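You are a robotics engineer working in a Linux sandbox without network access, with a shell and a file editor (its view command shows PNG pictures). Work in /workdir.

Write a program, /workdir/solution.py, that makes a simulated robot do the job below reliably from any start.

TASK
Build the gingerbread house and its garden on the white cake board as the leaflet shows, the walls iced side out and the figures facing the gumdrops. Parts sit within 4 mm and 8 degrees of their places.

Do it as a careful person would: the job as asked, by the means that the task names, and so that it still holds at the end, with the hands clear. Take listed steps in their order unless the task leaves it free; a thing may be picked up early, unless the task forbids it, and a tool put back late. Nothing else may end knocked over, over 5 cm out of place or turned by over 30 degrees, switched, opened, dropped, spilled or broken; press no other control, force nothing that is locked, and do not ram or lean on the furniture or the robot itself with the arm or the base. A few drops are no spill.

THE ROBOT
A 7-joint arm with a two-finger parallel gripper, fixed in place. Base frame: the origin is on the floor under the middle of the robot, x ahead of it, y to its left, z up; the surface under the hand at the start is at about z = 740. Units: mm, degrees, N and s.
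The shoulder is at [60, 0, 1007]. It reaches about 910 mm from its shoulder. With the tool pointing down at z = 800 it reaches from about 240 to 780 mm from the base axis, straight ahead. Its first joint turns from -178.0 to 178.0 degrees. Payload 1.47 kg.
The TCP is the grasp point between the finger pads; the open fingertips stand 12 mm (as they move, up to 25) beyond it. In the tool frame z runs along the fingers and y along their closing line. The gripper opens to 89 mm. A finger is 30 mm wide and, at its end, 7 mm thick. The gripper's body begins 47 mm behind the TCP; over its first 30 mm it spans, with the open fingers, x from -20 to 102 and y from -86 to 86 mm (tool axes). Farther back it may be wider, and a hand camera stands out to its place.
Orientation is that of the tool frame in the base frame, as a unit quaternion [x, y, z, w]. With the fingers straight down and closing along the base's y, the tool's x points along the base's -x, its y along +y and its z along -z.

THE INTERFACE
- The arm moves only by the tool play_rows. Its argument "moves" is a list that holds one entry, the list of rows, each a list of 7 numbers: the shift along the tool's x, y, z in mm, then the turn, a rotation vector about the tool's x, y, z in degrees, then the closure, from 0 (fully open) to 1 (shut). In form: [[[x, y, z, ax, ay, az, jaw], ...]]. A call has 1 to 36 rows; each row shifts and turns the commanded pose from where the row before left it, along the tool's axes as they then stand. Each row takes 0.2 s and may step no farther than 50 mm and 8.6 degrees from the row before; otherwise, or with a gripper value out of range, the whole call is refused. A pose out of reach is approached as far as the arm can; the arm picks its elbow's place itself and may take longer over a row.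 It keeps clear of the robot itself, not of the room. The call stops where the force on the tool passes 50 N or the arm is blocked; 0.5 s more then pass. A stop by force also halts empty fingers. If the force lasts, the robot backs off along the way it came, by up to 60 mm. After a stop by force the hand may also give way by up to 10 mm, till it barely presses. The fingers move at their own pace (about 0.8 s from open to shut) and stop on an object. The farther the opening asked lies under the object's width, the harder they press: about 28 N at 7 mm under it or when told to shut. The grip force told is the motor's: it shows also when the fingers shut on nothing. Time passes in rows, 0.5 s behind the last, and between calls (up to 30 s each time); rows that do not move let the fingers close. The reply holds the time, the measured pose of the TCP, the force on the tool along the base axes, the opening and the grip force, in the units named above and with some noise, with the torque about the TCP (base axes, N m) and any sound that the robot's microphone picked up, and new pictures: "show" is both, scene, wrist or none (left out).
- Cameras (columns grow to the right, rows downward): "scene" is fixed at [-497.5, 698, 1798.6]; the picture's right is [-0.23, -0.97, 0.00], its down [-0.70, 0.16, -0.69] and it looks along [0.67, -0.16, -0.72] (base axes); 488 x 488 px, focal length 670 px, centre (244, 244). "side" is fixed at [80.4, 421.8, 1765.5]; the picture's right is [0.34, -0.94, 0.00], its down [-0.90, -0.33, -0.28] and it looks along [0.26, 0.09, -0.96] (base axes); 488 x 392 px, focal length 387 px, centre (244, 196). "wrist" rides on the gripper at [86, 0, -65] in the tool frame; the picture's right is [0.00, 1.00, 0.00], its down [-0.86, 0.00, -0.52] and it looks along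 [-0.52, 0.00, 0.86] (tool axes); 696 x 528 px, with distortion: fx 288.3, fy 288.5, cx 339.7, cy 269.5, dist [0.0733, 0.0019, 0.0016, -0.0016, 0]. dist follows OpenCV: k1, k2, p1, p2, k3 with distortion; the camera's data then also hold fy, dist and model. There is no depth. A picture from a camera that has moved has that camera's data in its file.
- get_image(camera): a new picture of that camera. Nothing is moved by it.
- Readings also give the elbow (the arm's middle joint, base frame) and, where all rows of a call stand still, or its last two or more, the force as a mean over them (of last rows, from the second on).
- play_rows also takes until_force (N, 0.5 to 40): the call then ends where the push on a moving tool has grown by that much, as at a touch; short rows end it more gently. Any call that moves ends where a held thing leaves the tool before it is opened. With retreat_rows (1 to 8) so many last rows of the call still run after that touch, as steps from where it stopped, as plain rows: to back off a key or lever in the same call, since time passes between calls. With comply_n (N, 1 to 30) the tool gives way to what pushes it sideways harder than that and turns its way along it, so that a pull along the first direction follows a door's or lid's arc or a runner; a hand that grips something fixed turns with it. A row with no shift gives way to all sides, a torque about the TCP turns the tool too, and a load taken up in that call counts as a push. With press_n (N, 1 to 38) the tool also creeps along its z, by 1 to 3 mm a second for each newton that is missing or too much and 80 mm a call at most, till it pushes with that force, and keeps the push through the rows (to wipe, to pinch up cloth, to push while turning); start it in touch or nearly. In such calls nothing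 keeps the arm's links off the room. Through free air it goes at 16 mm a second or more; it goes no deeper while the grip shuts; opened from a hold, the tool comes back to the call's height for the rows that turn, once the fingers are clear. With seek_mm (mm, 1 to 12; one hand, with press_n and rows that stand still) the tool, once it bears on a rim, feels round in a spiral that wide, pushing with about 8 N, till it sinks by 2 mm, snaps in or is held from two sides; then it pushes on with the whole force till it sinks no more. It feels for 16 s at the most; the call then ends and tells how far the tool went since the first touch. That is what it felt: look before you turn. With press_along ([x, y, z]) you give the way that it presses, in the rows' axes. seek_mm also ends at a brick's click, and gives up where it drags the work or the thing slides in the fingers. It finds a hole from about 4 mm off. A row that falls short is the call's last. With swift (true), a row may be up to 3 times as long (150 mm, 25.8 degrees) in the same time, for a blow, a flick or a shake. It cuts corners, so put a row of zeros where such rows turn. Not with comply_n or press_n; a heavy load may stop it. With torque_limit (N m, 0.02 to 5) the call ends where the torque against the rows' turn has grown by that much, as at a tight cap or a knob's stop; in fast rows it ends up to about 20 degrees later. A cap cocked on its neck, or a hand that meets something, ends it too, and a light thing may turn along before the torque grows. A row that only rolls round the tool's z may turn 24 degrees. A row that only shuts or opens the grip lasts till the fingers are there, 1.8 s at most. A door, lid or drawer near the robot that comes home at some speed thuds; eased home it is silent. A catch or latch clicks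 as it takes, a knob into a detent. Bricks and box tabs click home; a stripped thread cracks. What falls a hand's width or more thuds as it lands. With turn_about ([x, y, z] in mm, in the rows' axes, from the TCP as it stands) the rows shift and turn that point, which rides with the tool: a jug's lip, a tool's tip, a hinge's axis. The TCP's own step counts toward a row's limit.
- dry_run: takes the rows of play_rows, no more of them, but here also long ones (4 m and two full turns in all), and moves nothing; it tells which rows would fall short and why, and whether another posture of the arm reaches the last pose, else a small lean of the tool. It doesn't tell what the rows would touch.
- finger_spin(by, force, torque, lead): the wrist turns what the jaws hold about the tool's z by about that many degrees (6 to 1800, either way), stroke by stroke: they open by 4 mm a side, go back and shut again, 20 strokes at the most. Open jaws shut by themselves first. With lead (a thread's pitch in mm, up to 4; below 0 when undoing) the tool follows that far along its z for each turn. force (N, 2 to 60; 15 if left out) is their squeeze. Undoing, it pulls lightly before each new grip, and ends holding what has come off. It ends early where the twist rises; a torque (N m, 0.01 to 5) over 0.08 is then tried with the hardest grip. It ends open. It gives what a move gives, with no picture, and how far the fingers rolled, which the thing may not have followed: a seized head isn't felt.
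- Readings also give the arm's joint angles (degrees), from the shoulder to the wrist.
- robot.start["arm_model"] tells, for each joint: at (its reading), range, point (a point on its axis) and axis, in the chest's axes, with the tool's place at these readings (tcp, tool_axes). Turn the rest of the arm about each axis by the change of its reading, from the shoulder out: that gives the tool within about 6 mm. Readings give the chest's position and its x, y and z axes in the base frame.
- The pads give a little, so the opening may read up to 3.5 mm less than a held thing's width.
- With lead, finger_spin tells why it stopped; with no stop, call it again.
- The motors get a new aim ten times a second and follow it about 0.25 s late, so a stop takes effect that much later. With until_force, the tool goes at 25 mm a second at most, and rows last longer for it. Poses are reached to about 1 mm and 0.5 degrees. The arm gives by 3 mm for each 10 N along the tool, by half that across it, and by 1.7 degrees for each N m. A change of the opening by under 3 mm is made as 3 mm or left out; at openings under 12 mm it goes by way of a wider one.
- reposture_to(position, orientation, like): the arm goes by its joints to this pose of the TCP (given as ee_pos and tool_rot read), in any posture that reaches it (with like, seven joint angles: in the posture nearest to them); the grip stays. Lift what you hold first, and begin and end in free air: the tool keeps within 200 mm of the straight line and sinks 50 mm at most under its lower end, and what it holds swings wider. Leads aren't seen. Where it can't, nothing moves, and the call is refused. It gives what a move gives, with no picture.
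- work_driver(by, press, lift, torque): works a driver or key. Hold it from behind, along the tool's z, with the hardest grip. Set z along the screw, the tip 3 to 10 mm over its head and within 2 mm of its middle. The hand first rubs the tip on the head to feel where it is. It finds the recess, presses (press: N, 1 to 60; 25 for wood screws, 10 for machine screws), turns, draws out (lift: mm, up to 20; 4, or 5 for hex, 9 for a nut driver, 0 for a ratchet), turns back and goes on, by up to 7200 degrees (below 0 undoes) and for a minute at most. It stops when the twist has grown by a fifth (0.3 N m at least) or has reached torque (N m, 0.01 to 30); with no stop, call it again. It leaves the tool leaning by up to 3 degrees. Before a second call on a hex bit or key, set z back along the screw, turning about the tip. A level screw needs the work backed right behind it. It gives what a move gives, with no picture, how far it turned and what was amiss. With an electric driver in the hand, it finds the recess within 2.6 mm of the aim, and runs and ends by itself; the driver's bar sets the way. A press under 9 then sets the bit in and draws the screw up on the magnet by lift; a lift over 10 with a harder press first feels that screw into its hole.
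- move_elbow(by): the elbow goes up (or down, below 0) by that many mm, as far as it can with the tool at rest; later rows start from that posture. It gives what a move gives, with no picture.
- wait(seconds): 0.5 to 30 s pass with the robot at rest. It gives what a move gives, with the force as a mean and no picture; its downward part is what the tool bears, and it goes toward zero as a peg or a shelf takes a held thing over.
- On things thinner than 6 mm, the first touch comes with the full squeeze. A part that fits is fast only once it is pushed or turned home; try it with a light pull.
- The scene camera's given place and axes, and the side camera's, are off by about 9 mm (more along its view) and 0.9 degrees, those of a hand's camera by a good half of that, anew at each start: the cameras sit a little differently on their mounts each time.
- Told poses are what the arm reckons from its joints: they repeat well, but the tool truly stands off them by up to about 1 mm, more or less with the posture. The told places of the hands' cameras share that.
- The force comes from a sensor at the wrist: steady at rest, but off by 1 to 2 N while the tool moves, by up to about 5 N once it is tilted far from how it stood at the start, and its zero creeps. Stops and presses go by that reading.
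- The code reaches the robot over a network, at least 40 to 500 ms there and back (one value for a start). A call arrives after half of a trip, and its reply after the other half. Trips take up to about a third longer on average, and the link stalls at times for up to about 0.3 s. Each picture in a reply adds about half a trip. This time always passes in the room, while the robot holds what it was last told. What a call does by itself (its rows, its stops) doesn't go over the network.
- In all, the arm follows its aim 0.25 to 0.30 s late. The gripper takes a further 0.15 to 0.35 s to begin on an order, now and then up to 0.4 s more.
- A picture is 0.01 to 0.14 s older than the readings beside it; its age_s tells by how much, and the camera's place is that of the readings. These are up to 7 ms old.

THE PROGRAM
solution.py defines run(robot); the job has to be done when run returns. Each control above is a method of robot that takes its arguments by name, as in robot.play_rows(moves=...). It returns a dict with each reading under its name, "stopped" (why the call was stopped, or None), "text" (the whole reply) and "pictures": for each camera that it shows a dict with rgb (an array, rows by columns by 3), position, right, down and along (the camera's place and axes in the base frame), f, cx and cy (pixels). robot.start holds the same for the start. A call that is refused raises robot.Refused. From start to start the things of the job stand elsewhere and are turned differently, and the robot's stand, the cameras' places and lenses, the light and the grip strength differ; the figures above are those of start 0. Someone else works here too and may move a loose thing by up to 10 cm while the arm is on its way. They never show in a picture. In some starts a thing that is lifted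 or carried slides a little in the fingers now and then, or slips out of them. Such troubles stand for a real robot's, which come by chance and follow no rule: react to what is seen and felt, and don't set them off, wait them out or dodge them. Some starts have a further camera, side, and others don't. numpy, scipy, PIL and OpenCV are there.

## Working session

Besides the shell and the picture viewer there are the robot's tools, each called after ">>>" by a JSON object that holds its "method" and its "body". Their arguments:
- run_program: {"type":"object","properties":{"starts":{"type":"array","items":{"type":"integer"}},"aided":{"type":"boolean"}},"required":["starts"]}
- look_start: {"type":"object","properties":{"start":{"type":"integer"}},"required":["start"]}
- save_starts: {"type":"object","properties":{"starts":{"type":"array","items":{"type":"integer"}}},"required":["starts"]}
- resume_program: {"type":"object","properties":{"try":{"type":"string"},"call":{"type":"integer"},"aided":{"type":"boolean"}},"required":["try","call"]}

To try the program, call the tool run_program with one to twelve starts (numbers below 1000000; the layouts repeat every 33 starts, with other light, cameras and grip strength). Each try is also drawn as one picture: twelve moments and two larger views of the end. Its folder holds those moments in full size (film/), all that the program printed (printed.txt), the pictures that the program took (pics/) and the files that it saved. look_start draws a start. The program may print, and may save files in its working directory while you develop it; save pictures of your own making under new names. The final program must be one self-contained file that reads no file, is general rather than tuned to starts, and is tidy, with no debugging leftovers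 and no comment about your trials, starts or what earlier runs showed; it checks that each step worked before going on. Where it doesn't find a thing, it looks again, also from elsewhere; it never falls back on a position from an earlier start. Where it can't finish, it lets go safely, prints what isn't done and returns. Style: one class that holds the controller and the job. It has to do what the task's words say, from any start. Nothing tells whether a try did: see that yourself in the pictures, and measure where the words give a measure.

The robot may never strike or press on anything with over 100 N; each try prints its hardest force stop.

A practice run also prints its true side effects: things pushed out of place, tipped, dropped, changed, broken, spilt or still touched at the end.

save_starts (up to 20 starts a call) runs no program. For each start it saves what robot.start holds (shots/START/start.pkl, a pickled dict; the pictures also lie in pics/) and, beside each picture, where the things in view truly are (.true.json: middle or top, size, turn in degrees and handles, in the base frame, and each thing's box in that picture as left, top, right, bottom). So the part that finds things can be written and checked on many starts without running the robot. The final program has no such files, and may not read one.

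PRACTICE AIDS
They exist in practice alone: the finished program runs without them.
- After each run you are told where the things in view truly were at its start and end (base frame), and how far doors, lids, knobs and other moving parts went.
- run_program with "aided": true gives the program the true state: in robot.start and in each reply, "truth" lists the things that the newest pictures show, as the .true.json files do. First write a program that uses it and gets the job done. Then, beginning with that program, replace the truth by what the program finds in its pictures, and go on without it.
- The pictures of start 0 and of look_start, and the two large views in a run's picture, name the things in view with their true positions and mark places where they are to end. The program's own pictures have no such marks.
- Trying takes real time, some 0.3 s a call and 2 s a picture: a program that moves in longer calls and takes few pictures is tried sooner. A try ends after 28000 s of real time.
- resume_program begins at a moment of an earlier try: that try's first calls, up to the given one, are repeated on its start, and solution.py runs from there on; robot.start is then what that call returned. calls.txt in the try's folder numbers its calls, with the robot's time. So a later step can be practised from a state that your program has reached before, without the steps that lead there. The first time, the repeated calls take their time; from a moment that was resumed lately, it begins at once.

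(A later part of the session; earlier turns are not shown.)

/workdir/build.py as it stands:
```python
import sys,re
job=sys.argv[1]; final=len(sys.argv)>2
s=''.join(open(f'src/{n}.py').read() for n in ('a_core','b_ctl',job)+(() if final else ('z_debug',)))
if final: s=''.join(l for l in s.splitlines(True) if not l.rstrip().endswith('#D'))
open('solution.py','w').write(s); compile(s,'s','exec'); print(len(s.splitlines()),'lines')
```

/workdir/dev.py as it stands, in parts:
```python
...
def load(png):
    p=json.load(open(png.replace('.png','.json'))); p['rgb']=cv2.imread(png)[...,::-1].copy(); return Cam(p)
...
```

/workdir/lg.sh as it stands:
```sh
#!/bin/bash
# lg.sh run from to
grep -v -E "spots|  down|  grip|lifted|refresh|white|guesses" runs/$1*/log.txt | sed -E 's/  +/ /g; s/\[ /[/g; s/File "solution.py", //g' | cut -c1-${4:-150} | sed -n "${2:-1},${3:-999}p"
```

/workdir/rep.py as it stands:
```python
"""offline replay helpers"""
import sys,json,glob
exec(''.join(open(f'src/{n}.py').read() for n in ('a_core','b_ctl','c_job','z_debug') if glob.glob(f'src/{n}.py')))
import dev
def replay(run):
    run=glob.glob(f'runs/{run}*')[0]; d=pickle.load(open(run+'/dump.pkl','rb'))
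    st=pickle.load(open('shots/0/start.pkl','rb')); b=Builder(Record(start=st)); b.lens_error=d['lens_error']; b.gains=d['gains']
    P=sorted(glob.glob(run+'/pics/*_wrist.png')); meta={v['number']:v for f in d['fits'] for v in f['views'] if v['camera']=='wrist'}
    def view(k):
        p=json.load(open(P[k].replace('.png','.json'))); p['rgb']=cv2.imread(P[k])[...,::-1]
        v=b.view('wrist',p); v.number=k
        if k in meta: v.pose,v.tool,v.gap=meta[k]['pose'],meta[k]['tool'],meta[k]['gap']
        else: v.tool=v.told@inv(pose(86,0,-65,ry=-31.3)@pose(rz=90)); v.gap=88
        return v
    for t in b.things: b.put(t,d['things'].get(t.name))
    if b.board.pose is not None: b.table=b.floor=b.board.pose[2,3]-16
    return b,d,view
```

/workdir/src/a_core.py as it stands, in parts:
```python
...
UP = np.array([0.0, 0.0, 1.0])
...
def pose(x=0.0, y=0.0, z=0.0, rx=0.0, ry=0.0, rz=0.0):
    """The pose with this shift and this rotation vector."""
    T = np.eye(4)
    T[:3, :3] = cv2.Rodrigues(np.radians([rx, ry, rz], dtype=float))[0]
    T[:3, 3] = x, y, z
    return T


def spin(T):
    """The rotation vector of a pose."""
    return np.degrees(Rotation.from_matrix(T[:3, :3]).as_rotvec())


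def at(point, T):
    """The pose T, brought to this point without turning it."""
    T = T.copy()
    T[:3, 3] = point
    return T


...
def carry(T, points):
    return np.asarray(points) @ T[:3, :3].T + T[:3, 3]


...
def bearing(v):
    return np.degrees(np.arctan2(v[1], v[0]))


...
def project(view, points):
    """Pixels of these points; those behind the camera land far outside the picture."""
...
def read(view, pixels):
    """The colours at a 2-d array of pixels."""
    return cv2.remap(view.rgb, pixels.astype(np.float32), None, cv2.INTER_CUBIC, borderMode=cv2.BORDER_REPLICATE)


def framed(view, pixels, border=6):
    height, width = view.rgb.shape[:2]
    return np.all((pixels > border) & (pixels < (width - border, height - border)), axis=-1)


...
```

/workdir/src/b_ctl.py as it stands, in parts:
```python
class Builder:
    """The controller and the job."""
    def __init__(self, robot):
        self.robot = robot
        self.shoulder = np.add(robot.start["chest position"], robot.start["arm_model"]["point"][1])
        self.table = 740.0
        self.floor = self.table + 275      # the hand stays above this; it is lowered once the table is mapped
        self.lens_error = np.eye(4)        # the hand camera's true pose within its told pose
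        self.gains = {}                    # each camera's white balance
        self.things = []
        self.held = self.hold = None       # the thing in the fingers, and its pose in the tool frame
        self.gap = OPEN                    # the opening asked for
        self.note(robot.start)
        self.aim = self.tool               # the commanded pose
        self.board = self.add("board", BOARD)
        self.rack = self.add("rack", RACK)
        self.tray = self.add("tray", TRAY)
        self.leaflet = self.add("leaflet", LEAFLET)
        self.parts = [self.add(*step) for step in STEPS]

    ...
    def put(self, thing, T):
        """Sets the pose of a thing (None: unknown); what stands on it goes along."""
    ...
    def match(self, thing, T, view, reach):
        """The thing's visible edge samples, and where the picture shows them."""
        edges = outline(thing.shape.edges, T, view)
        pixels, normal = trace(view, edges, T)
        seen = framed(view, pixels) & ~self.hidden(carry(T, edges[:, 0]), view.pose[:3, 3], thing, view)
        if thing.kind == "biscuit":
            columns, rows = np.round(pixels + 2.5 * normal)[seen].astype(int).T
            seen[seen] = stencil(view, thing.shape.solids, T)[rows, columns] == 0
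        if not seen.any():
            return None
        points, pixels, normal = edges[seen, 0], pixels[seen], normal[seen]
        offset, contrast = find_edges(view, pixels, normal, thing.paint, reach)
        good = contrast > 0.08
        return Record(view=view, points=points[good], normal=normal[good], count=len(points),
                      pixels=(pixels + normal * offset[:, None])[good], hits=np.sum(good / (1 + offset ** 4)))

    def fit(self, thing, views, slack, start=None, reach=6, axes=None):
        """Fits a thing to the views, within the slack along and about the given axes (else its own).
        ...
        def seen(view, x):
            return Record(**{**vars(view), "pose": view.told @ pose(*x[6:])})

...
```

```bash
cd /workdir && grep -h -B2 "unwound" runs/0*/log.txt | cut -c1-200 | head -20; grep -h -i "reposture" runs/0*/calls.txt | cut -c1-300 | head; python - <<'E'
import pickle,numpy as np
for s in (1,8,9,2):
    d=pickle.load(open(f'runs/020_start{s}/dump.pkl','rb'))['trail']
    out=[]
    for a,b in zip(d,d[1:]):
        if np.linalg.norm((a[2]-b[2])[:2,3])>120: out.append((round(a[3][1]),round(a[3][2]),round(b[3][2])))
    print(s,out)
E
```

```text
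[5 24s] elbow [-45.7, -18.3, 82.7, 88.9, 6.0, 77.6, 38.8]
[5 26s] elbow [-43.3, -12.9, 84.8, 89.0, -0.5, 77.3, 43.2] ['out of reach, approached as far as the arm can: row 1']
[6 29s] unwound [38.7, -1.2, 12.7, 94.7, -15.6, 74.3, 54.2] []
--
[83 227s] elbow [175.4, -44.7, -94.8, 61.8, -57.9, 96.0, -64.6]
[83 228s] elbow [175.4, -44.7, -94.8, 61.8, -57.9, 96.1, -64.6] ['out of reach, approached as far as the arm can: row 1']
[84 233s] unwound [36.8, 21.9, 1.4, 64.5, -6.5, 80.0, -85.9] []
1 3.8 s reposture_to
5 12.3 s reposture_to
12 29.9 s reposture_to
9 29.4 s reposture_to
136 232.7 s reposture_to
1 [(-37, -1, -16), (13, -16, -26), (-6, -26, 38), (-37, 38, -4), (8, 12, -3), (0, -3, -8), (-30, -8, -24), (0, -24, -18), (25, -18, 11), (11, 13, -10), (-20, -12, 16), (22, 13, 5), (44, 1, 26), (-3, 37, 26), (-1, 28, 40), (14, 49, 7), (33, -16, 5), (3, 10, -8), (21, -6, 33), (-3, 26, 17), (14, 32, 60), (-13, 55, 24), (32, 20, 44), (2, 56, 24)]
8 [(-21, 6, 14), (-10, 14, -3), (-3, -3, -8), (-9, -8, 38), (18, 38, 38), (14, 36, 23), (27, 9, 4), (14, 4, 0), (-19, 0, -16), (-8, -16, -12), (24, -12, 31), (51, -3, -13), (3, 1, 16), (54, 13, -41), (35, -15, 5), (31, 2, -12), (30, -20, 14), (50, -24, -21), (27, -33, -11), (14, -12, -20), (40, -20, -37), (25, -15, -37), (15, -31, -27), (4, -28, -41), (31, -40, -20)]
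9 [(-14, 13, -1), (1, -1, -7), (-1, -7, 43), (11, 43, 32), (26, 6, 1), (12, 1, -4), (-21, -4, -20), (-6, -20, -18), (26, -18, 29), (46, -9, -20), (2, -8, 3), (52, 11, -36), (32, -13, 10), (25, 5, -17), (24, -15, 17), (42, -21, -21), (28, -32, -8), (13, -8, -16), (64, -45, -45), (31, -42, -76), (23, -55, -40), (5, -41, -48), (38, -48, -31), (31, -30, -71), (36, -24, -56), (46, -36, -15), (36, -16, -1), (14, 5, -22)]
2 [(-34, 56, 17), (-32, 17, 10), (8, 10, -6), (-23, -6, 83), (-14, 80, -18), (10, -10, -27), (14, -27, -25), (-22, -25, -47), (-10, -47, -40), (30, -40, 4), (39, -33, -53), (-22, -46, -110), (-45, -95, 0), (34, -4, -13), (-2, -18, 11), (11, 11, 3), (-17, 2, 19), (23, 16, -12), (-2, -22, 11), (-1, 14, -12), (2, -14, -9), (36, -46, -38), (20, -31, -25), (20, -16, -15), (-1, -6, -25), (22, -9, 12)]
```

```bash
cd /workdir && ls shots | tr '\n' ' '; cat > t21.py <<'E'
import pickle,json,glob,numpy as np,cv2,sys
exec(open('src/a_core.py').read())
tiles=[]
for n in range(33):
    p=f'shots/{n}/start.pkl' if n else None
    try: s=pickle.load(open(f'shots/{n}/start.pkl','rb'))
    except Exception as e: print(n,e); continue
    cam='side' if 'side' in s['pictures'] else 'scene'
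    tr=[json.load(open(f)) for f in glob.glob(f'shots/{n}/pics/*.true.json')]
    if n==1: print(json.dumps(tr[0])[:700])
    break
E
python t21.py; ls shots/1 shots/1/pics; head -c 700 shots/1/pics/*scene.true.json
```

```text
0 1 10 11 12 13 14 15 16 17 18 19 2 20 21 22 23 24 25 26 27 28 29 3 30 31 32 4 5 6 7 8 9 shots/1:
pics
start.pkl

shots/1/pics:
000_scene.json
000_scene.png
000_scene.true.json
000_side.json
000_side.png
000_side.true.json
000_wrist.json
000_wrist.png
000_wrist.true.json
{"time_s": 0.0, "things": [{"name": "slotted cake board", "centre": [460.0, -70.0, 748.0], "size": [260.0, 220.0, 16.0], "yaw": -90.0, "tilt": 0, "foot_top_z": [740.0, 756.0], "box": [124, 216, 278, 312]}, {"name": "back gable", "centre": [545.0, 262.0, 804.0], "size": [152.0, 7.0, 116.0], "yaw": -90.0, "tilt": 0, "foot_top_z": [746.0, 862.0], "box": [133, 154, 165, 199]}, {"name": "door gable", "centre": [475.0, 262.0, 804.0], "size": [152.0, 7.0, 116.0], "yaw": -90.0, "tilt": 0, "foot_top_z": [746.0, 862.0], "box": [109, 161, 141, 208]}, {"name": "gingerbread wall", "centre": [405.0, 284.0, 779.0], "size": [91.0, 7.0, 66.0], "yaw": -90.0, "tilt": 0, "foot_top_z": [746.0, 812.0], "box": [86
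```

```bash
cd /workdir && cat > t21.py <<'E'
import pickle,json,glob,numpy as np,cv2,sys
exec(open('src/a_core.py').read())
tiles=[]
for n in range(33):
    s=pickle.load(open(f'shots/{n}/start.pkl','rb'))
    th=[t for f in glob.glob(f'shots/{n}/pics/*.true.json') for t in json.load(open(f))['things']]
    b=[t for t in th if 'board' in t['name']][0]
    tr=[t for t in th if 'tray' in t['name']]
    B=pose(*b['centre'][:2],756,rz=b['yaw'])
    best=None
    for cam,p in s['pictures'].items():
        if cam=='wrist': continue
        T=np.eye(4);T[:3,:3]=np.transpose([p['right'],p['down'],p['along']]);T[:3,3]=p['position']
        v=Record(pose=T,lens=np.array([[p['f'],0,p['cx']],[0,p['f'],p['cy']],[0,0,1]]),dist=np.zeros(5),rgb=p['rgb'])
        X,Y=np.meshgrid(np.arange(60,520,1.75),np.arange(200,-260,-1.75))
        px=project(v,carry(B,np.stack([X,Y,0*X+8],-1)))
        im=cv2.remap(p['rgb'],px.astype('f4'),None,cv2.INTER_CUBIC)
        q=framed(v,px).mean()*p['f']/norm(T[:3,3]-carry(B,(290,0,0)))*(1.3 if cam=='side' else 1)
        if best is None or q>best[0]: best=(q,im)
    im=best[1][...,::-1].copy(); im=(255*(im/im.max())**.8).astype('u1')
    rel=inv(B)@pose(*tr[0]['centre'],rz=tr[0]['yaw']) if tr else np.eye(4)
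    cv2.putText(im,f"{n} gap {rel[0,3]-255:.0f} y{rel[1,3]:.0f} a{bearing(rel[:3,0]):.0f}",(3,14),0,.5,(0,255,255)); tiles.append(im)
tiles+=[tiles[0]*0]*3
cv2.imwrite('v/a.png',np.vstack([np.hstack(tiles[i:i+6]) for i in range(0,36,6)]))
E
python t21.py
```

```text
(no output)
```

View /workdir/v/a.png

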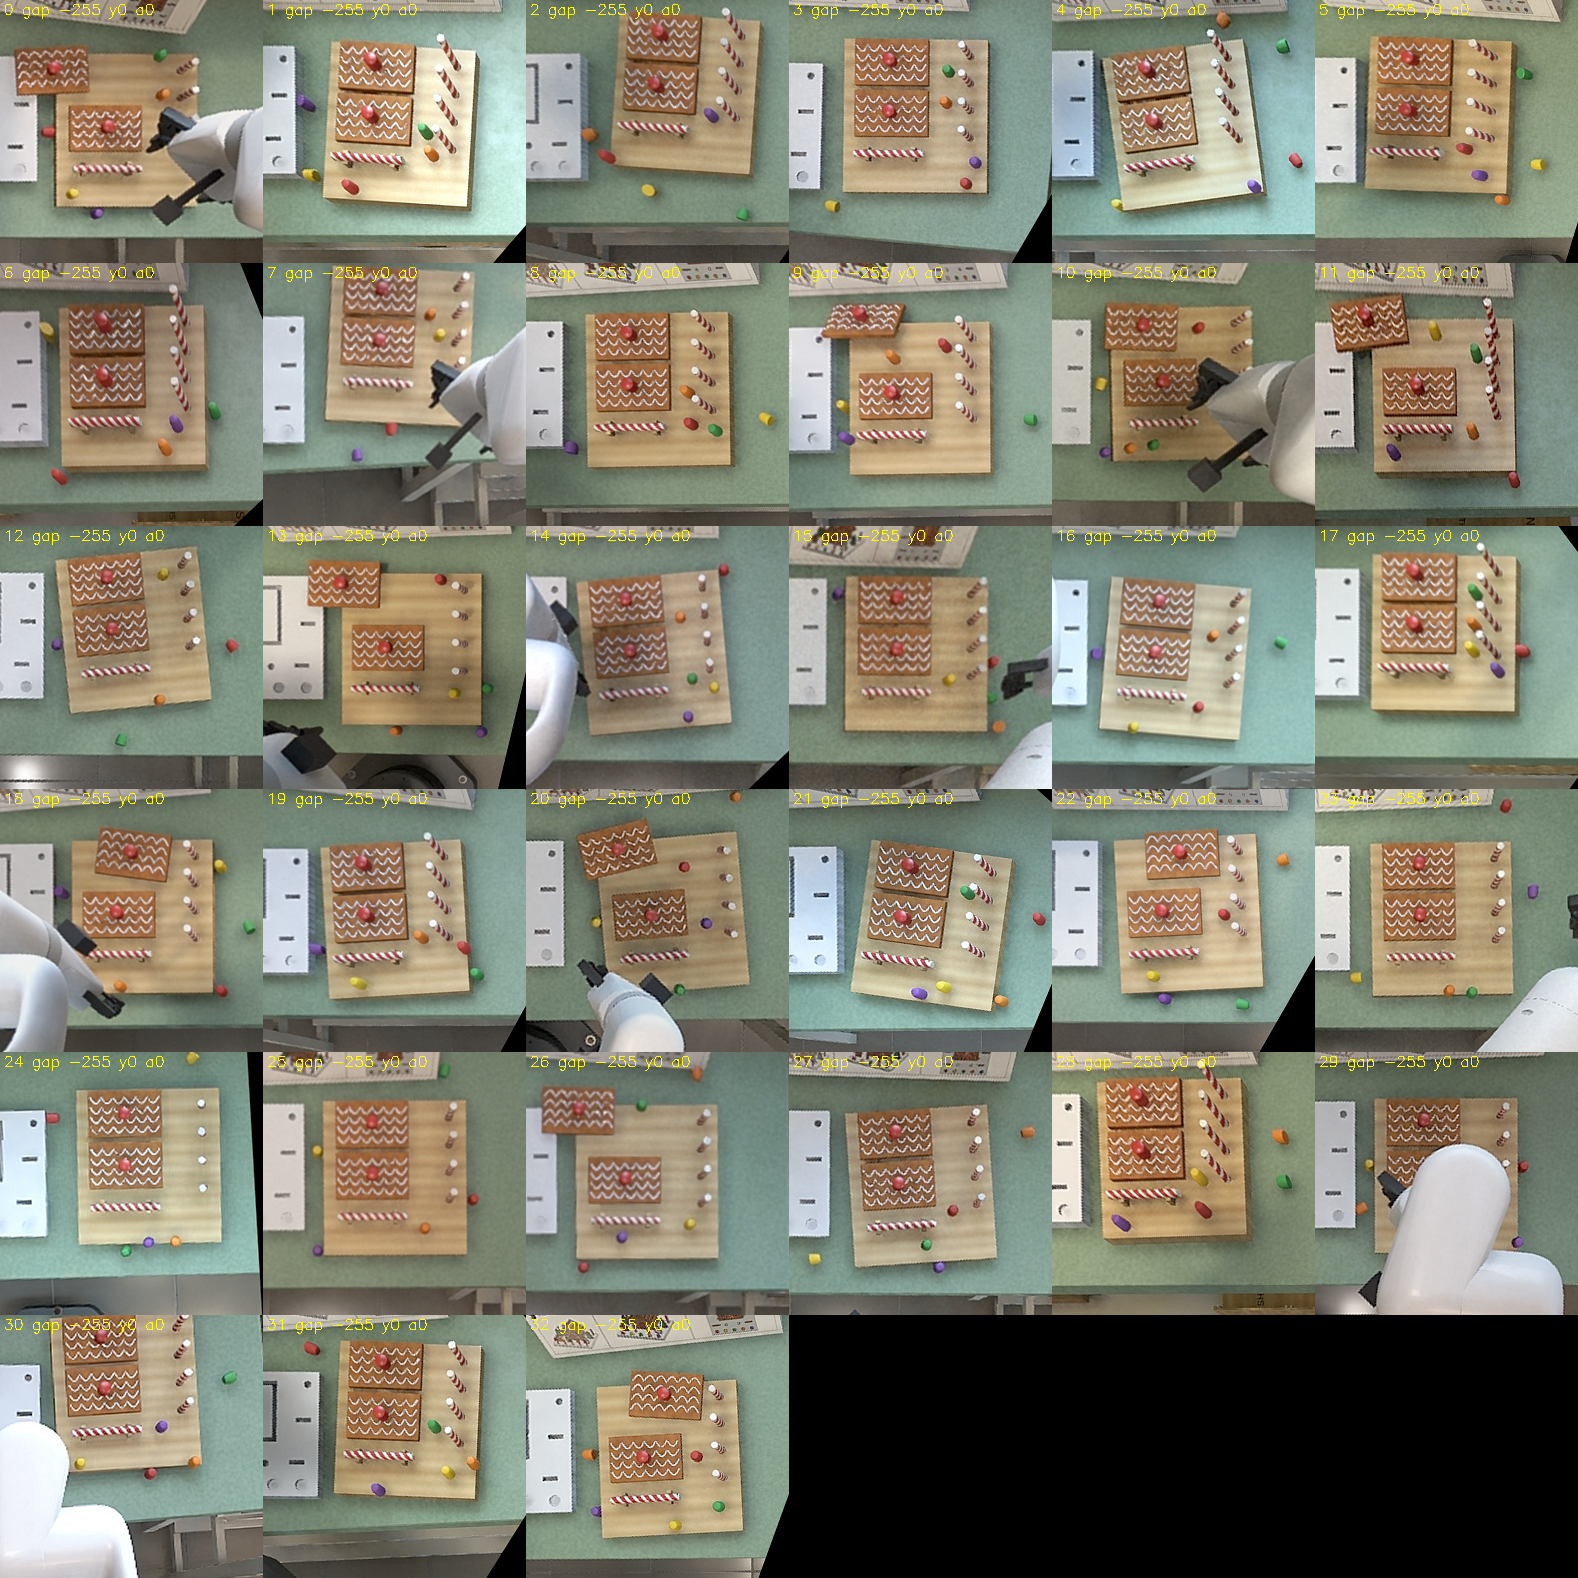

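```bash
cd /workdir && python - <<'E'
import pickle,numpy as np
for s in (1,8,9):
  d=pickle.load(open(f'runs/020_start{s}/dump.pkl','rb'))['trail']
  last={}
  for c,t,T,j,f,g,gap,held,hold,truth in d:
    if not truth: continue
    things=truth['things'] if isinstance(truth,dict) else truth
    for th in things:
        if 'gable' in th['name'] or 'board' in th['name']:
            v=(tuple(th['centre']),th['yaw'],th['tilt'])
            if last.get(th['name'])!=v and c>58: print(s,c,held,th['name'],v)
            last[th['name']]=v
E
./lg.sh 020_start1 35 90 150 | grep -v -E "grasp|measure"
```

```text
1 83 right wall back gable ((551.0, -69.0, 804.0), 90.0, 1)
1 85 right wall back gable ((553.0, -69.0, 804.0), 90.0, 3)
1 86 right wall back gable ((554.0, -69.0, 804.0), 90.0, 4)
1 90 right wall back gable ((557.0, -69.0, 804.0), 90.0, 8)
8 59 back gable back gable ((403.0, 517.0, 804.0), 135.0, 1)
8 60 None back gable ((403.0, 517.0, 804.0), 135.0, 0)
8 112 right roof slab door gable ((332.0, 446.0, 804.0), -45.0, 0)
9 62 left wall back gable ((438.0, 481.0, 804.0), 134.0, 0)
9 82 right wall back gable ((439.0, 481.0, 804.0), 135.0, 0)
[58 176s] hold 0.74 [-0.01 -0.54 -0.08] [-0.2 -0.03 -0.17] loose 0.75 [1.04 -0.52 -1.45] [-0.24 0.9 -0.24] 2.9
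[59 179s] place left wall board side 90.0 tilt 0.09 room 14.97
[60 183s] truth gingerbread wall [0.24 0.3 -0.48]
[60 183s] hold 0.85 [-0.13 -0.49 -0.03] [-0.09 -0.07 -0.24] loose 0.87 [-0.72 -0.46 0.27] [-0.15 -0.05 -0.33] 2.8
[63 194s] truth gingerbread wall [0.41 -0.08 -0.18]
[63 194s] hold 0.75 [-0. -0.26 -0.01] [-0.05 0. -0.1 ] loose 0.75 [-0.05 -0.23 -0.27] [-0.06 0.04 -0.13] 2.4
[66 200s] peck [0. 0.] [-0.1 -0.07] 3.72 free [0.0, -0.2, -0.3]
[67 203s] seated [0.07 -0.4 -0.22] None [0.1, 0.1, -0.4]
[70 211s] CHECK left wall [0.01 -0.06 -0.67] [0.04 -0.43 -0.02] 0.92
[70 211s] == right wall 0
[77 234s] hold 0.72 [-0. 0.04 0.01] [-0.02 0.01 -0. ] loose 0.73 [-0.66 0.03 -0.31] [0.06 -0.43 -0.06] 2.8
[78 236s] place right wall board side 90.0 tilt 0.06 room 15.16
[79 242s] truth gingerbread wall [-0.8 0.07 -1.03]
[79 242s] hold 0.82 [-0.07 -0.23 -0.02] [0.21 -0.03 -0.16] loose 0.93 [-0.68 -0.24 -0.2 ] [0.31 -0.38 -0.21] 3.9
[82 253s] truth gingerbread wall [0. 0.24 -0.73]
[82 253s] hold 0.73 [-0. 0.1 0.02] [0.02 -0.01 0.04] loose 0.74 [-0.02 0.1 0.95] [0.03 -0.62 0.06] 3.7
[86 259s] peck [0. 0.] [0.23 -0.1 ] -0.54 STOP [-0.3, 0.0, -0.4]
[91 267s] peck [0. 0.2] [0.03 0.46] 2.76 STOP [-0.1, -0.2, -0.2]
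[93 270s] seated [-0.1 -0.28 6.94] STOP [-0.1, -0.2, -0.3]
[95 274s] tight way -1.09 18.06
[96 277s] CHECK right wall [-0. 0.03 -0.94] [0.24 0.12 0.48] 0.9
[96 277s] == right roof slab 0
[102 292s] hold 0.92 [-0.27 0.54 -0.1 ] [-0.25 -0.01 -0.02] loose 0.9 [-0.45 0.36 -0.26] [-0.28 0.86 -0.15] 7.9
[103 295s] place right roof slab board side 150.01 tilt 39.93 room 15.15
[104 300s] truth roof slab [0.26 0.26 -0.6 ]
[104 300s] hold 0.9 [-0.27 0.28 -0.11] [-0.41 -0.16 -0.02] loose 0.91 [-0.3 0.24 -0.11] [-0.5 -0.22 -0.02] 8.4
[107 306s] laid [-0.09 -0.48 -0.08] STOP [0.0, -0.4, -0.7]
[110 313s] CHECK right roof slab [-1.11 -0.99 -1.35] [1.37 0.33 -0.8 ] 0.57
[110 313s] == left roof slab 0
[116 326s] hold 0.92 [0.43 -0.05 0.18] [-0.13 0.01 -0.06] loose 0.91 [0.5 -0.01 0.3 ] [-0.03 -0.15 -0.08] 10.2
[117 329s] place left roof slab board side 59.94 tilt 39.91 room 14.04
[118 334s] truth roof slab [0.64 0.36 0.12]
[118 334s] hold 0.89 [-0.04 -0.01 -0.1 ] [0.01 -0.08 -0.05] loose 0.91 [-0.02 0.01 -0.2 ] [-0.02 -0.12 -0.04] 10.4
[121 341s] laid [-0.32 0.06 -0.19] STOP [0.0, -0.2, -0.5]
[124 350s] CHECK left roof slab [-0.77 -0.53 -0.46] [-0.1 -0.36 -0.15] 0.81
[124 350s] == ridge stick 0
[132 379s] hold 0.8 [0.32 -0.48 0.19] [0.06 0.14 -0.09] loose 0.79 [-1.99 -0.46 0.09] [0.08 1.78 -0.11] 11.2
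[133 381s] place ridge stick board side 90.0 tilt 0.06 room 5.24
[134 386s] truth long candy stick [0.24 0. 0.39]
[134 386s] hold 0.68 [0.29 -0.24 0.05] [0.03 -0.02 -0.1 ] loose 0.72 [0.51 -0.22 0.61] [0.04 2.36 -0.1 ] 11.5
[140 396s] laid [-0.25 -0.14 1.12] STOP [-0.4, -0.1, 0.2]
[143 404s] CHECK ridge stick [0.28 0.27 -0.19] [0. -0.05 -0.18] 0.69
[143 404s] == back left post 0
[149 419s] hold 0.0 [0. 0. -0.] [-0. 0. 0.] loose 0.39 [-0.31 -0.05 -0.64] [-0. 0.14 0. ] 11.0
[150 421s] place back left post board side 150.0 tilt 0.03 room 8.74
[151 427s] truth short candy stick [-0.12 -0.05 -0.59]
```

```bash
cd /workdir && cat t13.py; python - <<'E'
import json,glob
th={t['name']:t for f in glob.glob('shots/4/pics/*.true.json') for t in json.load(open(f))['things']}
for k,t in th.items(): print(k,t['centre'],t['size'],t['yaw'])
E
```

```text
"""offline planning with true poses"""
exec(open('rep.py').read())
Builder.log=lambda s,*a: out.append(a)
for i in map(int,sys.argv[1:]) if len(sys.argv)>1 else range(33):
    st=pickle.load(open(f'shots/{i}/start.pkl','rb')); b=Builder(Record(start=st)); b.floor=740; out=[]
    TT=dev.truth(i); g=lambda n:[t for t in TT if n in t['name']]
    P=lambda t,z: pose(*t['centre'][:2],z,rz=t['yaw'])
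    b.put(b.board,P(g('board')[0],756)); b.put(b.rack,P(g('back gable')[0],756)@pose(42,-105))
    s=g('long')[0]; yaw=s['yaw']-90; yaw+=180*(abs(wrap(yaw-g('board')[0]['yaw']))>90); b.put(b.tray,pose(*s['centre'][:2],756,rz=yaw)@pose(40,71))
    b.put(b.leaflet,b.board.pose@pose(175,170,-16))
    for p,t in zip([p for p in b.parts if p.kind=='slab'],g('slab')): b.put(p,P(t,756))
    line=[]; t0=time.time()
    for p in b.parts:
        try:
            if p.kind=='gumdrop': b.put(p,b.tray.pose@pose(0,30,9.5))
            G=b.choose_grasp(p); a=out[-1]; c,t=b.choose_target(p,G)
            if t.stand is not b.board:
                line.append(f"{p.name} RELAY tilt {a[6]:.0f} span {a[8]:.0f}"); b.put(p,t.pose); G=b.choose_grasp(p); a=out[-1]; c,t=b.choose_target(p,G)
                if t.stand is not b.board: line.append('AGAIN')
            if a[2]>4.5: line.append(f"{p.name} {a[2]:.1f} tilt {a[6]:.0f} span {a[8]:.0f}/{b.posture(t.pose@G).span:.0f} room {b.clearance(t.pose@G,22,(p,)):.0f}")
        except RuntimeError as e: line.append(p.name+' FAIL')
        b.put(p,b.board.pose@p.goal)
    print(i,round(time.time()-t0,1),line)
slotted cake board [410.0, 453.0, 748.0] [260.0, 220.0, 16.0] -45.0
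back gable [235.0, 747.0, 804.0] [152.0, 7.0, 116.0] -45.0
door gable [186.0, 698.0, 804.0] [152.0, 7.0, 116.0] -45.0
gingerbread wall [211.0, 573.0, 779.0] [91.0, 7.0, 66.0] -45.0
gingerbread tree [281.0, 603.0, 786.0] [48.0, 7.0, 80.0] -45.0
gingerbread man [156.0, 537.0, 779.0] [46.0, 7.0, 67.0] -45.0
gingerbread snowman [85.0, 608.0, 780.0] [40.0, 7.0, 68.0] -45.0
roof slab [569.0, 259.0, 767.0] [128.0, 82.0, 23.0] -38.0
long candy stick [524.0, 201.0, 768.0] [12.0, 12.0, 120.0] 52.0
short candy stick [651.0, 144.0, 775.0] [12.0, 12.0, 60.0] 142.0
```

```bash
cd /workdir && cat > t22.py <<'E'
import pickle,sys,numpy as np
exec(open('src/a_core.py').read())
np.set_printoptions(suppress=True,precision=2,linewidth=200)
d=pickle.load(open(f'runs/{sys.argv[1]}/dump.pkl','rb'))
lo,hi=int(sys.argv[2]),int(sys.argv[3]); B=d['things']['board']; print(B[:3,3])
for c,t,T,j,f,g,gap,held,hold,truth in d['trail']:
    if lo<=c<=hi:
        U=inv(B)@T; s=''
        if held: H=U@hold; s=f"{H[:3,3]} {spin(H)}"
        tr=[(th['name'],th['centre'],th['tilt']) for th in (truth['things'] if isinstance(truth,dict) else truth or []) if any(k in th['name'] for k in sys.argv[4:])]
        print(c,U[:3,3],s,f,g,tr)
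E
python t22.py 020_start1 79 96 gable wall | cut -c1-330; grep -E "CHECK.*gable|measure right wall" runs/020_start1/log.txt; python show.py 020_start1 "wall" 79-96 530
```

```text
[459.81 -69.36 756.01]
79 [ 31.38  39.86 170.79] [ 31.24  39.89 108.96] [  0.15   0.06 112.09] [-0.1, -0.1, -0.2] 3.9 [('back gable', [550.0, -69.0, 804.0], 0), ('door gable', [450.0, -69.0, 804.0], 0), ('gingerbread wall', [499.0, -101.0, 899.0], 1), ('gingerbread wall', [501.0, -18.0, 779.0], 0)]
80 [31.58 40.86 66.49] [31.44 40.89  4.66] [  0.15   0.06 112.09] [0.0, -0.1, -0.5] 2.8 [('back gable', [550.0, -69.0, 804.0], 0), ('door gable', [450.0, -69.0, 804.0], 0), ('gingerbread wall', [500.0, -101.0, 794.0], 1), ('gingerbread wall', [501.0, -18.0, 779.0], 0)]
81 [51.38 40.34 66.99] [51.5  39.9   5.16] [-0.4   0.22 90.17] [-0.1, -0.1, -0.5] 3.2 [('back gable', [550.0, -69.0, 804.0], 0), ('door gable', [450.0, -69.0, 804.0], 0), ('gingerbread wall', [500.0, -121.0, 795.0], 1), ('gingerbread wall', [501.0, -18.0, 779.0], 0)]
82 [51.38 40.34 67.09] [51.5  39.9   5.26] [-0.4   0.22 90.28] [0.0, 0.1, -0.5] 3.7 [('back gable', [550.0, -69.0, 804.0], 0), ('door gable', [450.0, -69.0, 804.0], 0), ('gingerbread wall', [500.0, -121.0, 795.0], 1), ('gingerbread wall', [501.0, -18.0, 779.0], 0)]
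83 [50.48 42.54 67.09] [50.61 42.1   5.26] [-0.4   0.22 90.28] [-0.1, -0.1, -0.8] 3.3 [('back gable', [551.0, -69.0, 804.0], 1), ('door gable', [450.0, -69.0, 804.0], 0), ('gingerbread wall', [502.0, -120.0, 795.0], 1), ('gingerbread wall', [501.0, -18.0, 779.0], 0)]
84 [50.58 42.54 67.09] [50.71 42.1   5.26] [-0.4   0.22 90.28] [0.0, -0.4, -0.6] 3.0 [('back gable', [551.0, -69.0, 804.0], 1), ('door gable', [450.0, -69.0, 804.0], 0), ('gingerbread wall', [502.0, -120.0, 795.0], 1), ('gingerbread wall', [501.0, -18.0, 779.0], 0)]
85 [50.68 42.44 67.09] [50.44 42.49  5.26] [ 0.23  0.13 89.71] [-0.1, -0.1, -0.4] 3.2 [('back gable', [553.0, -69.0, 804.0], 3), ('door gable', [450.0, -69.0, 804.0], 0), ('gingerbread wall', [502.0, -120.0, 795.0], 1), ('gingerbread wall', [501.0, -18.0, 779.0], 0)]
86 [50.98 42.54 64.39] [50.74 42.59  2.56] [ 0.23  0.13 89.71] [-0.3, 0.0, -0.4] 3.2 [('back gable', [554.0, -69.0, 804.0], 4), ('door gable', [450.0, -69.0, 804.0], 0), ('gingerbread wall', [502.0, -120.0, 792.0], 1), ('gingerbread wall', [501.0, -18.0, 779.0], 0)]
87 [50.78 42.64 67.49] [50.54 42.69  5.66] [ 0.23  0.13 89.71] [0.1, 0.0, -0.5] 3.2 [('back gable', [554.0, -69.0, 804.0], 4), ('door gable', [450.0, -69.0, 804.0], 0), ('gingerbread wall', [502.0, -120.0, 795.0], 1), ('gingerbread wall', [501.0, -18.0, 779.0], 0)]
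88 [49.28 42.24 66.09] [49.53 41.8   4.26] [-0.49  0.13 90.28] [-0.1, -0.2, -0.5] 3.0 [('back gable', [554.0, -69.0, 804.0], 4), ('door gable', [450.0, -69.0, 804.0], 0), ('gingerbread wall', [502.0, -119.0, 794.0], 1), ('gingerbread wall', [501.0, -18.0, 779.0], 0)]
89 [49.88 43.34 66.09] [49.27 43.02  4.27] [ 0.23  0.67 90.28] [-0.2, 0.0, -0.4] 2.8 [('back gable', [554.0, -69.0, 804.0], 4), ('door gable', [450.0, -69.0, 804.0], 0), ('gingerbread wall', [502.0, -119.0, 794.0], 1), ('gingerbread wall', [501.0, -18.0, 779.0], 0)]
90 [49.38 42.24 67.19] [49.88 42.3   5.36] [-0.31 -0.41 90.28] [-0.1, -0.1, -0.6] 3.4 [('back gable', [557.0, -69.0, 804.0], 8), ('door gable', [450.0, -69.0, 804.0], 0), ('gingerbread wall', [502.0, -119.0, 795.0], 0), ('gingerbread wall', [500.0, -18.0, 779.0], 0)]
91 [49.88 42.14 61.09] [50.38 42.2  -0.74] [-0.31 -0.41 90.28] [-0.1, -0.2, -0.2] 3.7 [('back gable', [557.0, -69.0, 804.0], 8), ('door gable', [450.0, -69.0, 804.0], 0), ('gingerbread wall', [502.0, -119.0, 789.0], 0), ('gingerbread wall', [500.0, -18.0, 779.0], 0)]
92 [49.78 42.14 61.09] [50.28 42.2  -0.74] [-0.31 -0.41 90.28] [0.1, -0.1, 0.0] 3.3 [('back gable', [557.0, -69.0, 804.0], 8), ('door gable', [450.0, -69.0, 804.0], 0), ('gingerbread wall', [502.0, -119.0, 789.0], 0), ('gingerbread wall', [500.0, -18.0, 779.0], 0)]
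93 [49.78 42.14 60.79] [50.15 42.2  -1.04] [-0.22 -0.32 90.28] [-0.1, -0.2, -0.3] 3.2 [('back gable', [557.0, -69.0, 804.0], 8), ('door gable', [450.0, -69.0, 804.0], 0), ('gingerbread wall', [501.0, -119.0, 789.0], 0), ('gingerbread wall', [500.0, -18.0, 779.0], 0)]
94 [49.78 42.14 60.89]  [0.1, -0.4, 0.0] 0.0 [('back gable', [557.0, -69.0, 804.0], 8), ('door gable', [450.0, -69.0, 804.0], 0), ('gingerbread wall', [502.0, -123.0, 789.0], 6), ('gingerbread wall', [500.0, -18.0, 779.0], 0)]
95 [ 49.38  41.74 115.89]  [0.0, -0.1, -0.3] 0.0 [('back gable', [557.0, -69.0, 804.0], 8), ('door gable', [450.0, -69.0, 804.0], 0), ('gingerbread wall', [500.0, -121.0, 779.0], 0), ('gingerbread wall', [500.0, -18.0, 779.0], 0)]
96 [121.34   4.26  56.99]  [-0.3, -0.2, -0.1] 0.1 [('back gable', [557.0, -69.0, 804.0], 8), ('door gable', [450.0, -69.0, 804.0], 0), ('gingerbread wall', [500.0, -121.0, 779.0], 0), ('gingerbread wall', [500.0, -18.0, 779.0], 0)]
[34 113s]   CHECK door gable [-0.03  0.68 -0.65] [ 0.53 -0.05 -0.13] 0.92
[52 159s]   CHECK back gable [ 0.86  0.59 -0.73] [ 0.32 -0.15  0.04] 0.89
[73 226s]   measure right wall [404.39 284.06 745.27] [-0.17  1.93 -0.55] [-0.07 -0.14 -0.19] 0.87 (0.8207914570328577, 104)
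6
```

View /workdir/v/a.png

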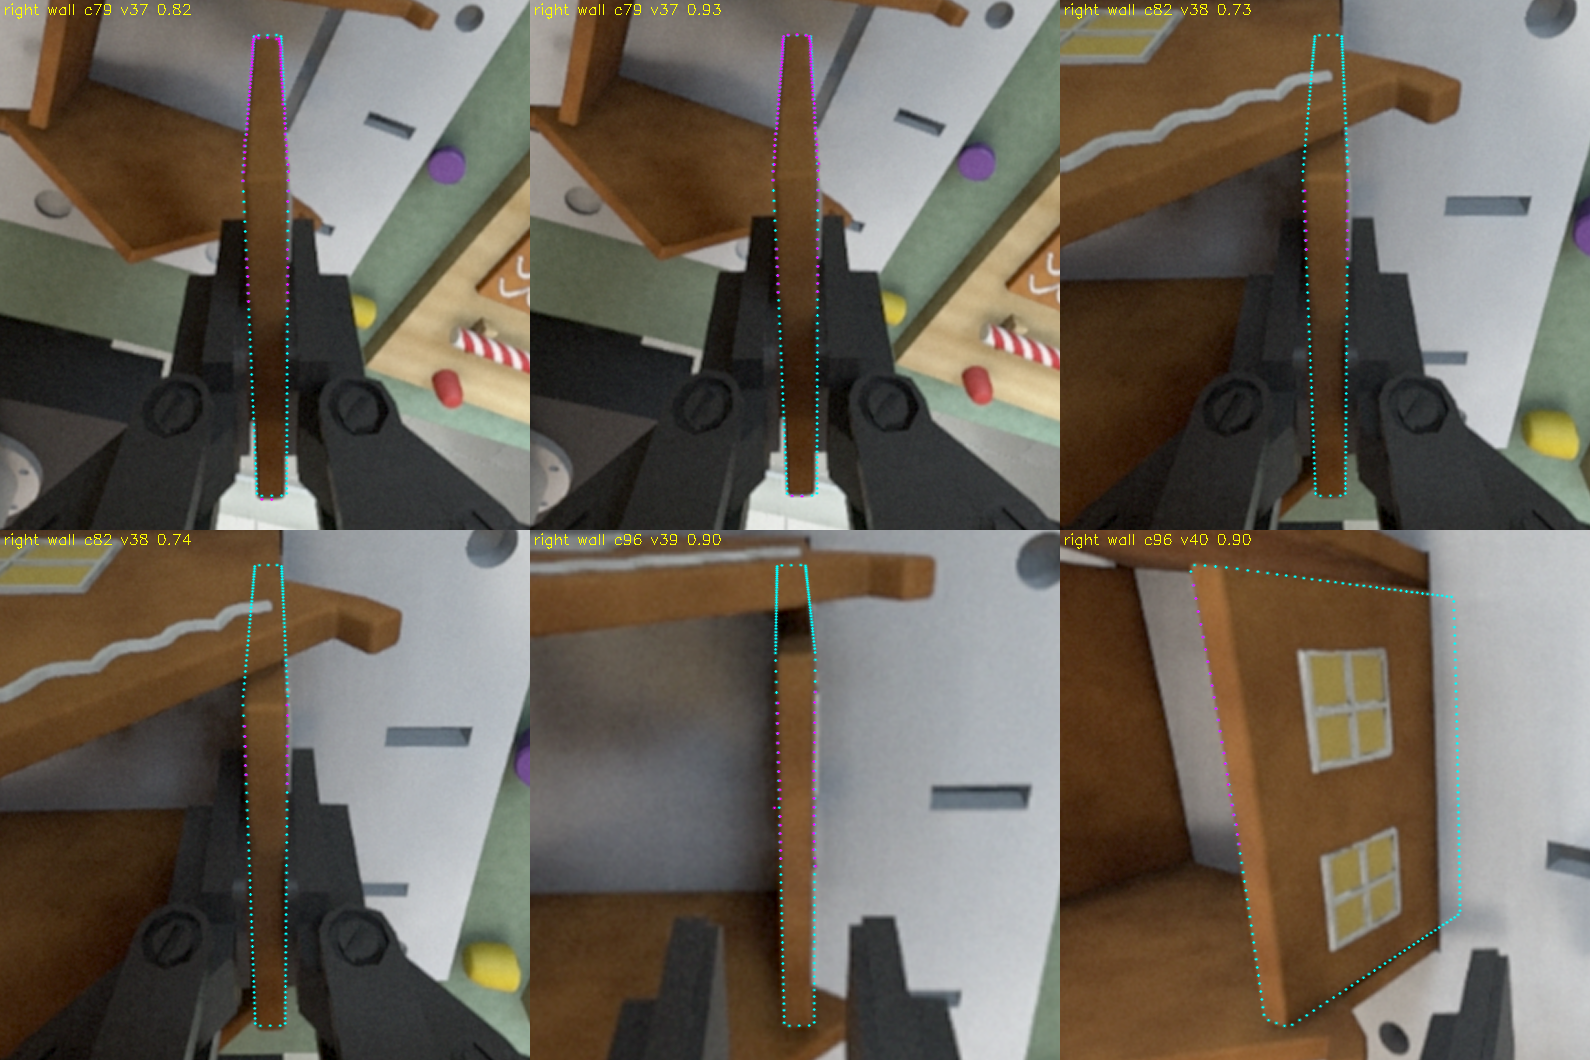

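```bash
cd /workdir && cat rep.py; python - <<'E'
s=open('src/b_ctl.py').read()
s=s.replace('''        if not seen.any():
            return None
''','''        if thing.kind == "base":
            # A plate's rim is passed over where the foot of its side lies close enough to be taken for it.
            side = np.sum((project(view, carry(T, edges[:, 0] - 16 * UP)) - pixels) * normal, axis=1)
            seen &= (side < 0.4) | (side > reach + 2)
        if not seen.any():
            return None
''')
open('src/b_ctl.py','w').write(s)
E
python build.py c_job
```

```text
"""offline replay helpers"""
import sys,json,glob
exec(''.join(open(f'src/{n}.py').read() for n in ('a_core','b_ctl','c_job','z_debug') if glob.glob(f'src/{n}.py')))
import dev
def replay(run):
    run=glob.glob(f'runs/{run}*')[0]; d=pickle.load(open(run+'/dump.pkl','rb'))
    st=pickle.load(open('shots/0/start.pkl','rb')); b=Builder(Record(start=st)); b.lens_error=d['lens_error']; b.gains=d['gains']
    P=sorted(glob.glob(run+'/pics/*_wrist.png')); meta={v['number']:v for f in d['fits'] for v in f['views'] if v['camera']=='wrist'}
    def view(k):
        p=json.load(open(P[k].replace('.png','.json'))); p['rgb']=cv2.imread(P[k])[...,::-1]
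        v=b.view('wrist',p); v.number=k
        if k in meta: v.pose,v.tool,v.gap=meta[k]['pose'],meta[k]['tool'],meta[k]['gap']
        else: v.tool=v.told@inv(pose(86,0,-65,ry=-31.3)@pose(rz=90)); v.gap=88
        return v
    for t in b.things: b.put(t,d['things'].get(t.name))
    if b.board.pose is not None: b.table=b.floor=b.board.pose[2,3]-16
    return b,d,view
1413 lines
```

```bash
cd /workdir && cat > t23.py <<'E'
"""replays single-view board refreshes from the median board pose"""
exec(open('rep.py').read())
Builder.log=lambda s,*a: None
for run in sys.argv[1:]:
    b,d,view=replay(run)
    F=[f for f in d['fits'] if f['name']=='board' and f['call']>16 and len(f['views'])==2]
    B=at(np.median([f['T'][:3,3] for f in F],axis=0),F[0]['T']); B=at(B[:3,3],pose(rz=np.median([bearing(f['T'][:3,0]) for f in F])))
    held={r[0]:r for r in d['trail']}
    done={}
    for f in d['fits']:
        if f['name']!='board':
            done[f['name']]=f['T']; continue
        if f['call']<=16 or len(f['views'])!=1: continue
        for t in b.parts: b.put(t,done.get(t.name))
        r=held[f['call']]
        if r[7]: b.put([t for t in b.parts if t.name==r[7]][0],r[2]@r[8])
        b.board.pose=None; b.put(b.board,B)
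        v=view(f['views'][0]['number'])
        T,s=b.fit(b.board,[v],(1.5, 1.5, 0.8, 0.05, 0.05, 0.4),B,reach=8)
        print(run[-6:],f['call'],r[7],'old',(inv(B)@f['T'])[:3,3],round(f['score'],2),'new',(inv(B)@T)[:3,3],round(spin(inv(B)@T)[2],2),round(s,2))
E
python t23.py 020_start1 020_start8 020_start9 020_start2 | cut -c1-130
```

```text
start1 24 door gable old [-0.01  0.59  0.  ] 0.97 new [-0.01  0.59  0.  ] -0.02 0.97
start1 42 back gable old [ 0.16 -0.01 -0.25] 0.98 new [ 0.15 -0.03 -0.26] -0.03 0.97
start1 60 left wall old [-0.29  0.26  0.01] 0.97 new [-0.28 -0.09 -0.13] -0.02 0.98
start1 63 left wall old [ 0.37  0.79 -0.41] 0.57 new [ 0.09  0.02 -0.31] -0.03 0.94
start1 79 right wall old [0.06 0.15 0.16] 0.96 new [ 0.03 -0.17  0.05] -0.03 0.98
start1 82 right wall old [-0.98  2.16  1.78] 0.8 new [ 0.12  0.04 -0.23] -0.02 0.89
start1 104 right roof slab old [0.19 0.61 0.01] 0.91 new [0.19 0.62 0.  ] -0.04 0.91
start1 118 left roof slab old [-0.17  0.09  0.09] 0.96 new [-0.2  -0.18 -0.09] -0.06 0.94
start1 134 ridge stick old [-0.19  0.18 -0.08] 0.89 new [-0.19  0.07 -0.12] -0.0 0.97
start1 151 back left post old [ 0.24 -0.25 -0.23] 0.93 new [ 0.24 -0.27 -0.24] -0.07 0.96
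start8 34 door gable old [-0.04  0.04  0.13] 0.96 new [-0.03  0.04  0.13] 0.03 0.96
start8 53 back gable old [-0.32  0.    0.3 ] 0.97 new [-0.35 -0.    0.3 ] 0.05 0.97
start8 70 left wall old [0.05 0.1  0.14] 0.95 new [ 0.06 -0.2   0.01] -0.02 0.98
start8 73 left wall old [0.49 1.99 0.81] 0.72 new [ 0.03  0.01 -0.02] -0.01 0.85
start8 90 right wall old [ 0.14  0.09 -0.15] 0.96 new [ 0.11 -0.23 -0.26] -0.03 0.98
start8 93 right wall old [ 0.03 -0.1  -0.04] 0.87 new [ 0.02 -0.1  -0.01] 0.02 0.86
start8 108 right roof slab old [ 0.02 -0.02 -0.03] 0.97 new [ 0.03 -0.02 -0.03] 0.02 0.97
start8 123 left roof slab old [ 0.14 -0.17 -0.15] 0.9 new [ 0.11 -0.27 -0.19] -0.13 0.96
start8 139 ridge stick old [ 0.08  0.14 -0.08] 0.9 new [ 0.08 -0.05 -0.14] -0.01 0.96
start8 140 ridge stick old [-0.1  -0.07 -0.03] 0.89 new [-0.1  -0.16 -0.05] -0.01 0.96
start8 154 back left post old [-0.76  1.98  1.15] 0.84 new [-0.19 -0.16 -0.12] -0.02 0.96
start8 209 back left post old [-0.72  2.45  1.43] 0.85 new [-0.05  0.01 -0.07] 0.01 0.95
start8 266 back left post old [-0.85  2.34  1.45] 0.84 new [-0.16 -0.14 -0.07] -0.04 0.97
start8 312 back left post old [-0.8   2.45  1.48] 0.84 new [-0.11 -0.06 -0.06] -0.01 0.96
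start9 24 door gable old [ 0.02 -0.24 -0.18] 0.97 new [ 0.03 -0.25 -0.17] 0.03 0.97
start9 40 back gable old [ 0.05 -0.09 -0.04] 0.98 new [ 0.04 -0.08 -0.04] 0.02 0.98
start9 59 left wall old [0.32 0.03 0.11] 0.98 new [ 0.33 -0.04  0.07] -0.01 0.98
start9 60 left wall old [ 0.39 -0.02 -0.12] 0.97 new [ 0.4  -0.09 -0.17] 0.0 0.97
start9 63 left wall old [-0.04 -0.34 -0.23] 0.95 new [-0.04 -0.34 -0.22] -0.01 0.95
start9 80 right wall old [ 0.25  0.37 -0.  ] 0.98 new [ 0.24  0.22 -0.07] -0.03 0.98
start9 83 right wall old [ 0.19 -0.11 -0.04] 0.96 new [ 0.19 -0.11 -0.04] 0.04 0.96
start9 98 right roof slab old [-0.03 -0.34 -0.34] 0.98 new [-0.03 -0.37 -0.36] -0.03 0.97
start9 113 left roof slab old [ 0.34 -0.16  0.31] 0.94 new [ 0.34 -0.14  0.32] 0.03 0.94
start9 127 ridge stick old [0.13 0.16 0.11] 0.93 new [ 0.13 -0.05  0.03] -0.02 0.96
start9 142 back left post old [ 0.02 -0.11 -0.1 ] 0.96 new [ 0.02 -0.11 -0.1 ] -0.02 0.96
start9 163 back right post old [-0.32 -0.26 -0.11] 0.96 new [-0.32 -0.26 -0.12] -0.01 0.96
start9 179 front left post old [-0.2  -0.51 -0.29] 0.92 new [-0.12 -0.45 -0.17] 0.02 0.94
start2 26 door gable old [-0.11  0.12 -0.24] 0.98 new [-0.1   0.12 -0.24] 0.02 0.98
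start2 92 right tree old [ 0.11 -0.04  0.03] 0.97 new [ 0.12 -0.04  0.03] 0.03 0.97
start2 108 man old [-0.14 -0.1   0.14] 0.98 new [-0.14 -0.08  0.13] 0.03 0.98
start2 125 snowman old [-0.01  0.06  0.13] 0.93 new [-0.01  0.07  0.14] 0.0 0.94
start2 146 red gumdrop old [-0.26  0.04  0.11] 0.9 new [-0.26  0.03  0.11] 0.01 0.9
start2 154 None old [ 0.36  0.01 -0.01] 0.91 new [ 0.31  0.05 -0.03] -0.0 0.91
start2 168 None old [0.46 0.19 0.27] 0.93 new [ 0. -0.  0.] -0.0 0.0
start2 182 None old [0.71 0.26 0.34] 0.94 new [ 0.15  0.04 -0.12] -0.0 0.07
start2 198 None old [ 0.82 -0.05  0.56] 0.94 new [-0.2   0.1   0.22] -0.01 0.12
start2 200 None old [0.88 0.13 0.62] 0.94 new [ 0. -0.  0.] -0.0 0.0
start2 202 None old [ 1.1  -0.08  0.46] 0.95 new [-0.37 -0.09  0.37] 0.0 0.09
start2 223 None old [ 1.09 -0.49  0.67] 0.95 new [ 0.8   0.44 -0.72] 0.09 0.11
start2 238 None old [1.12 0.08 0.49] 0.93 new [ 0.57 -0.87 -0.27] 0.08 0.05
start2 253 None old [1.11 0.34 0.57] 0.93 new [ 0.4  -2.58  2.07] 0.75 0.79
start2 256 None old [1.44 0.21 0.66] 0.92 new [-0.37 -0.11  0.41] -0.05 0.07
start2 259 None old [1.42 0.18 0.68] 0.92 new [-0.39 -0.21  0.51] -0.06 0.09
start2 262 None old [1.42 0.11 0.86] 0.93 new [ 2.18  0.67 -1.84] 0.13 0.29
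start2 278 None old [ 0.04 -0.03  0.43] 0.94 new [-0.12  0.81 -0.13] 0.17 0.17
start2 285 purple gumdrop old [ 0.2  -0.15  0.14] 0.89 new [ 0.17 -0.5   0.1 ] 0.02 0.05
```

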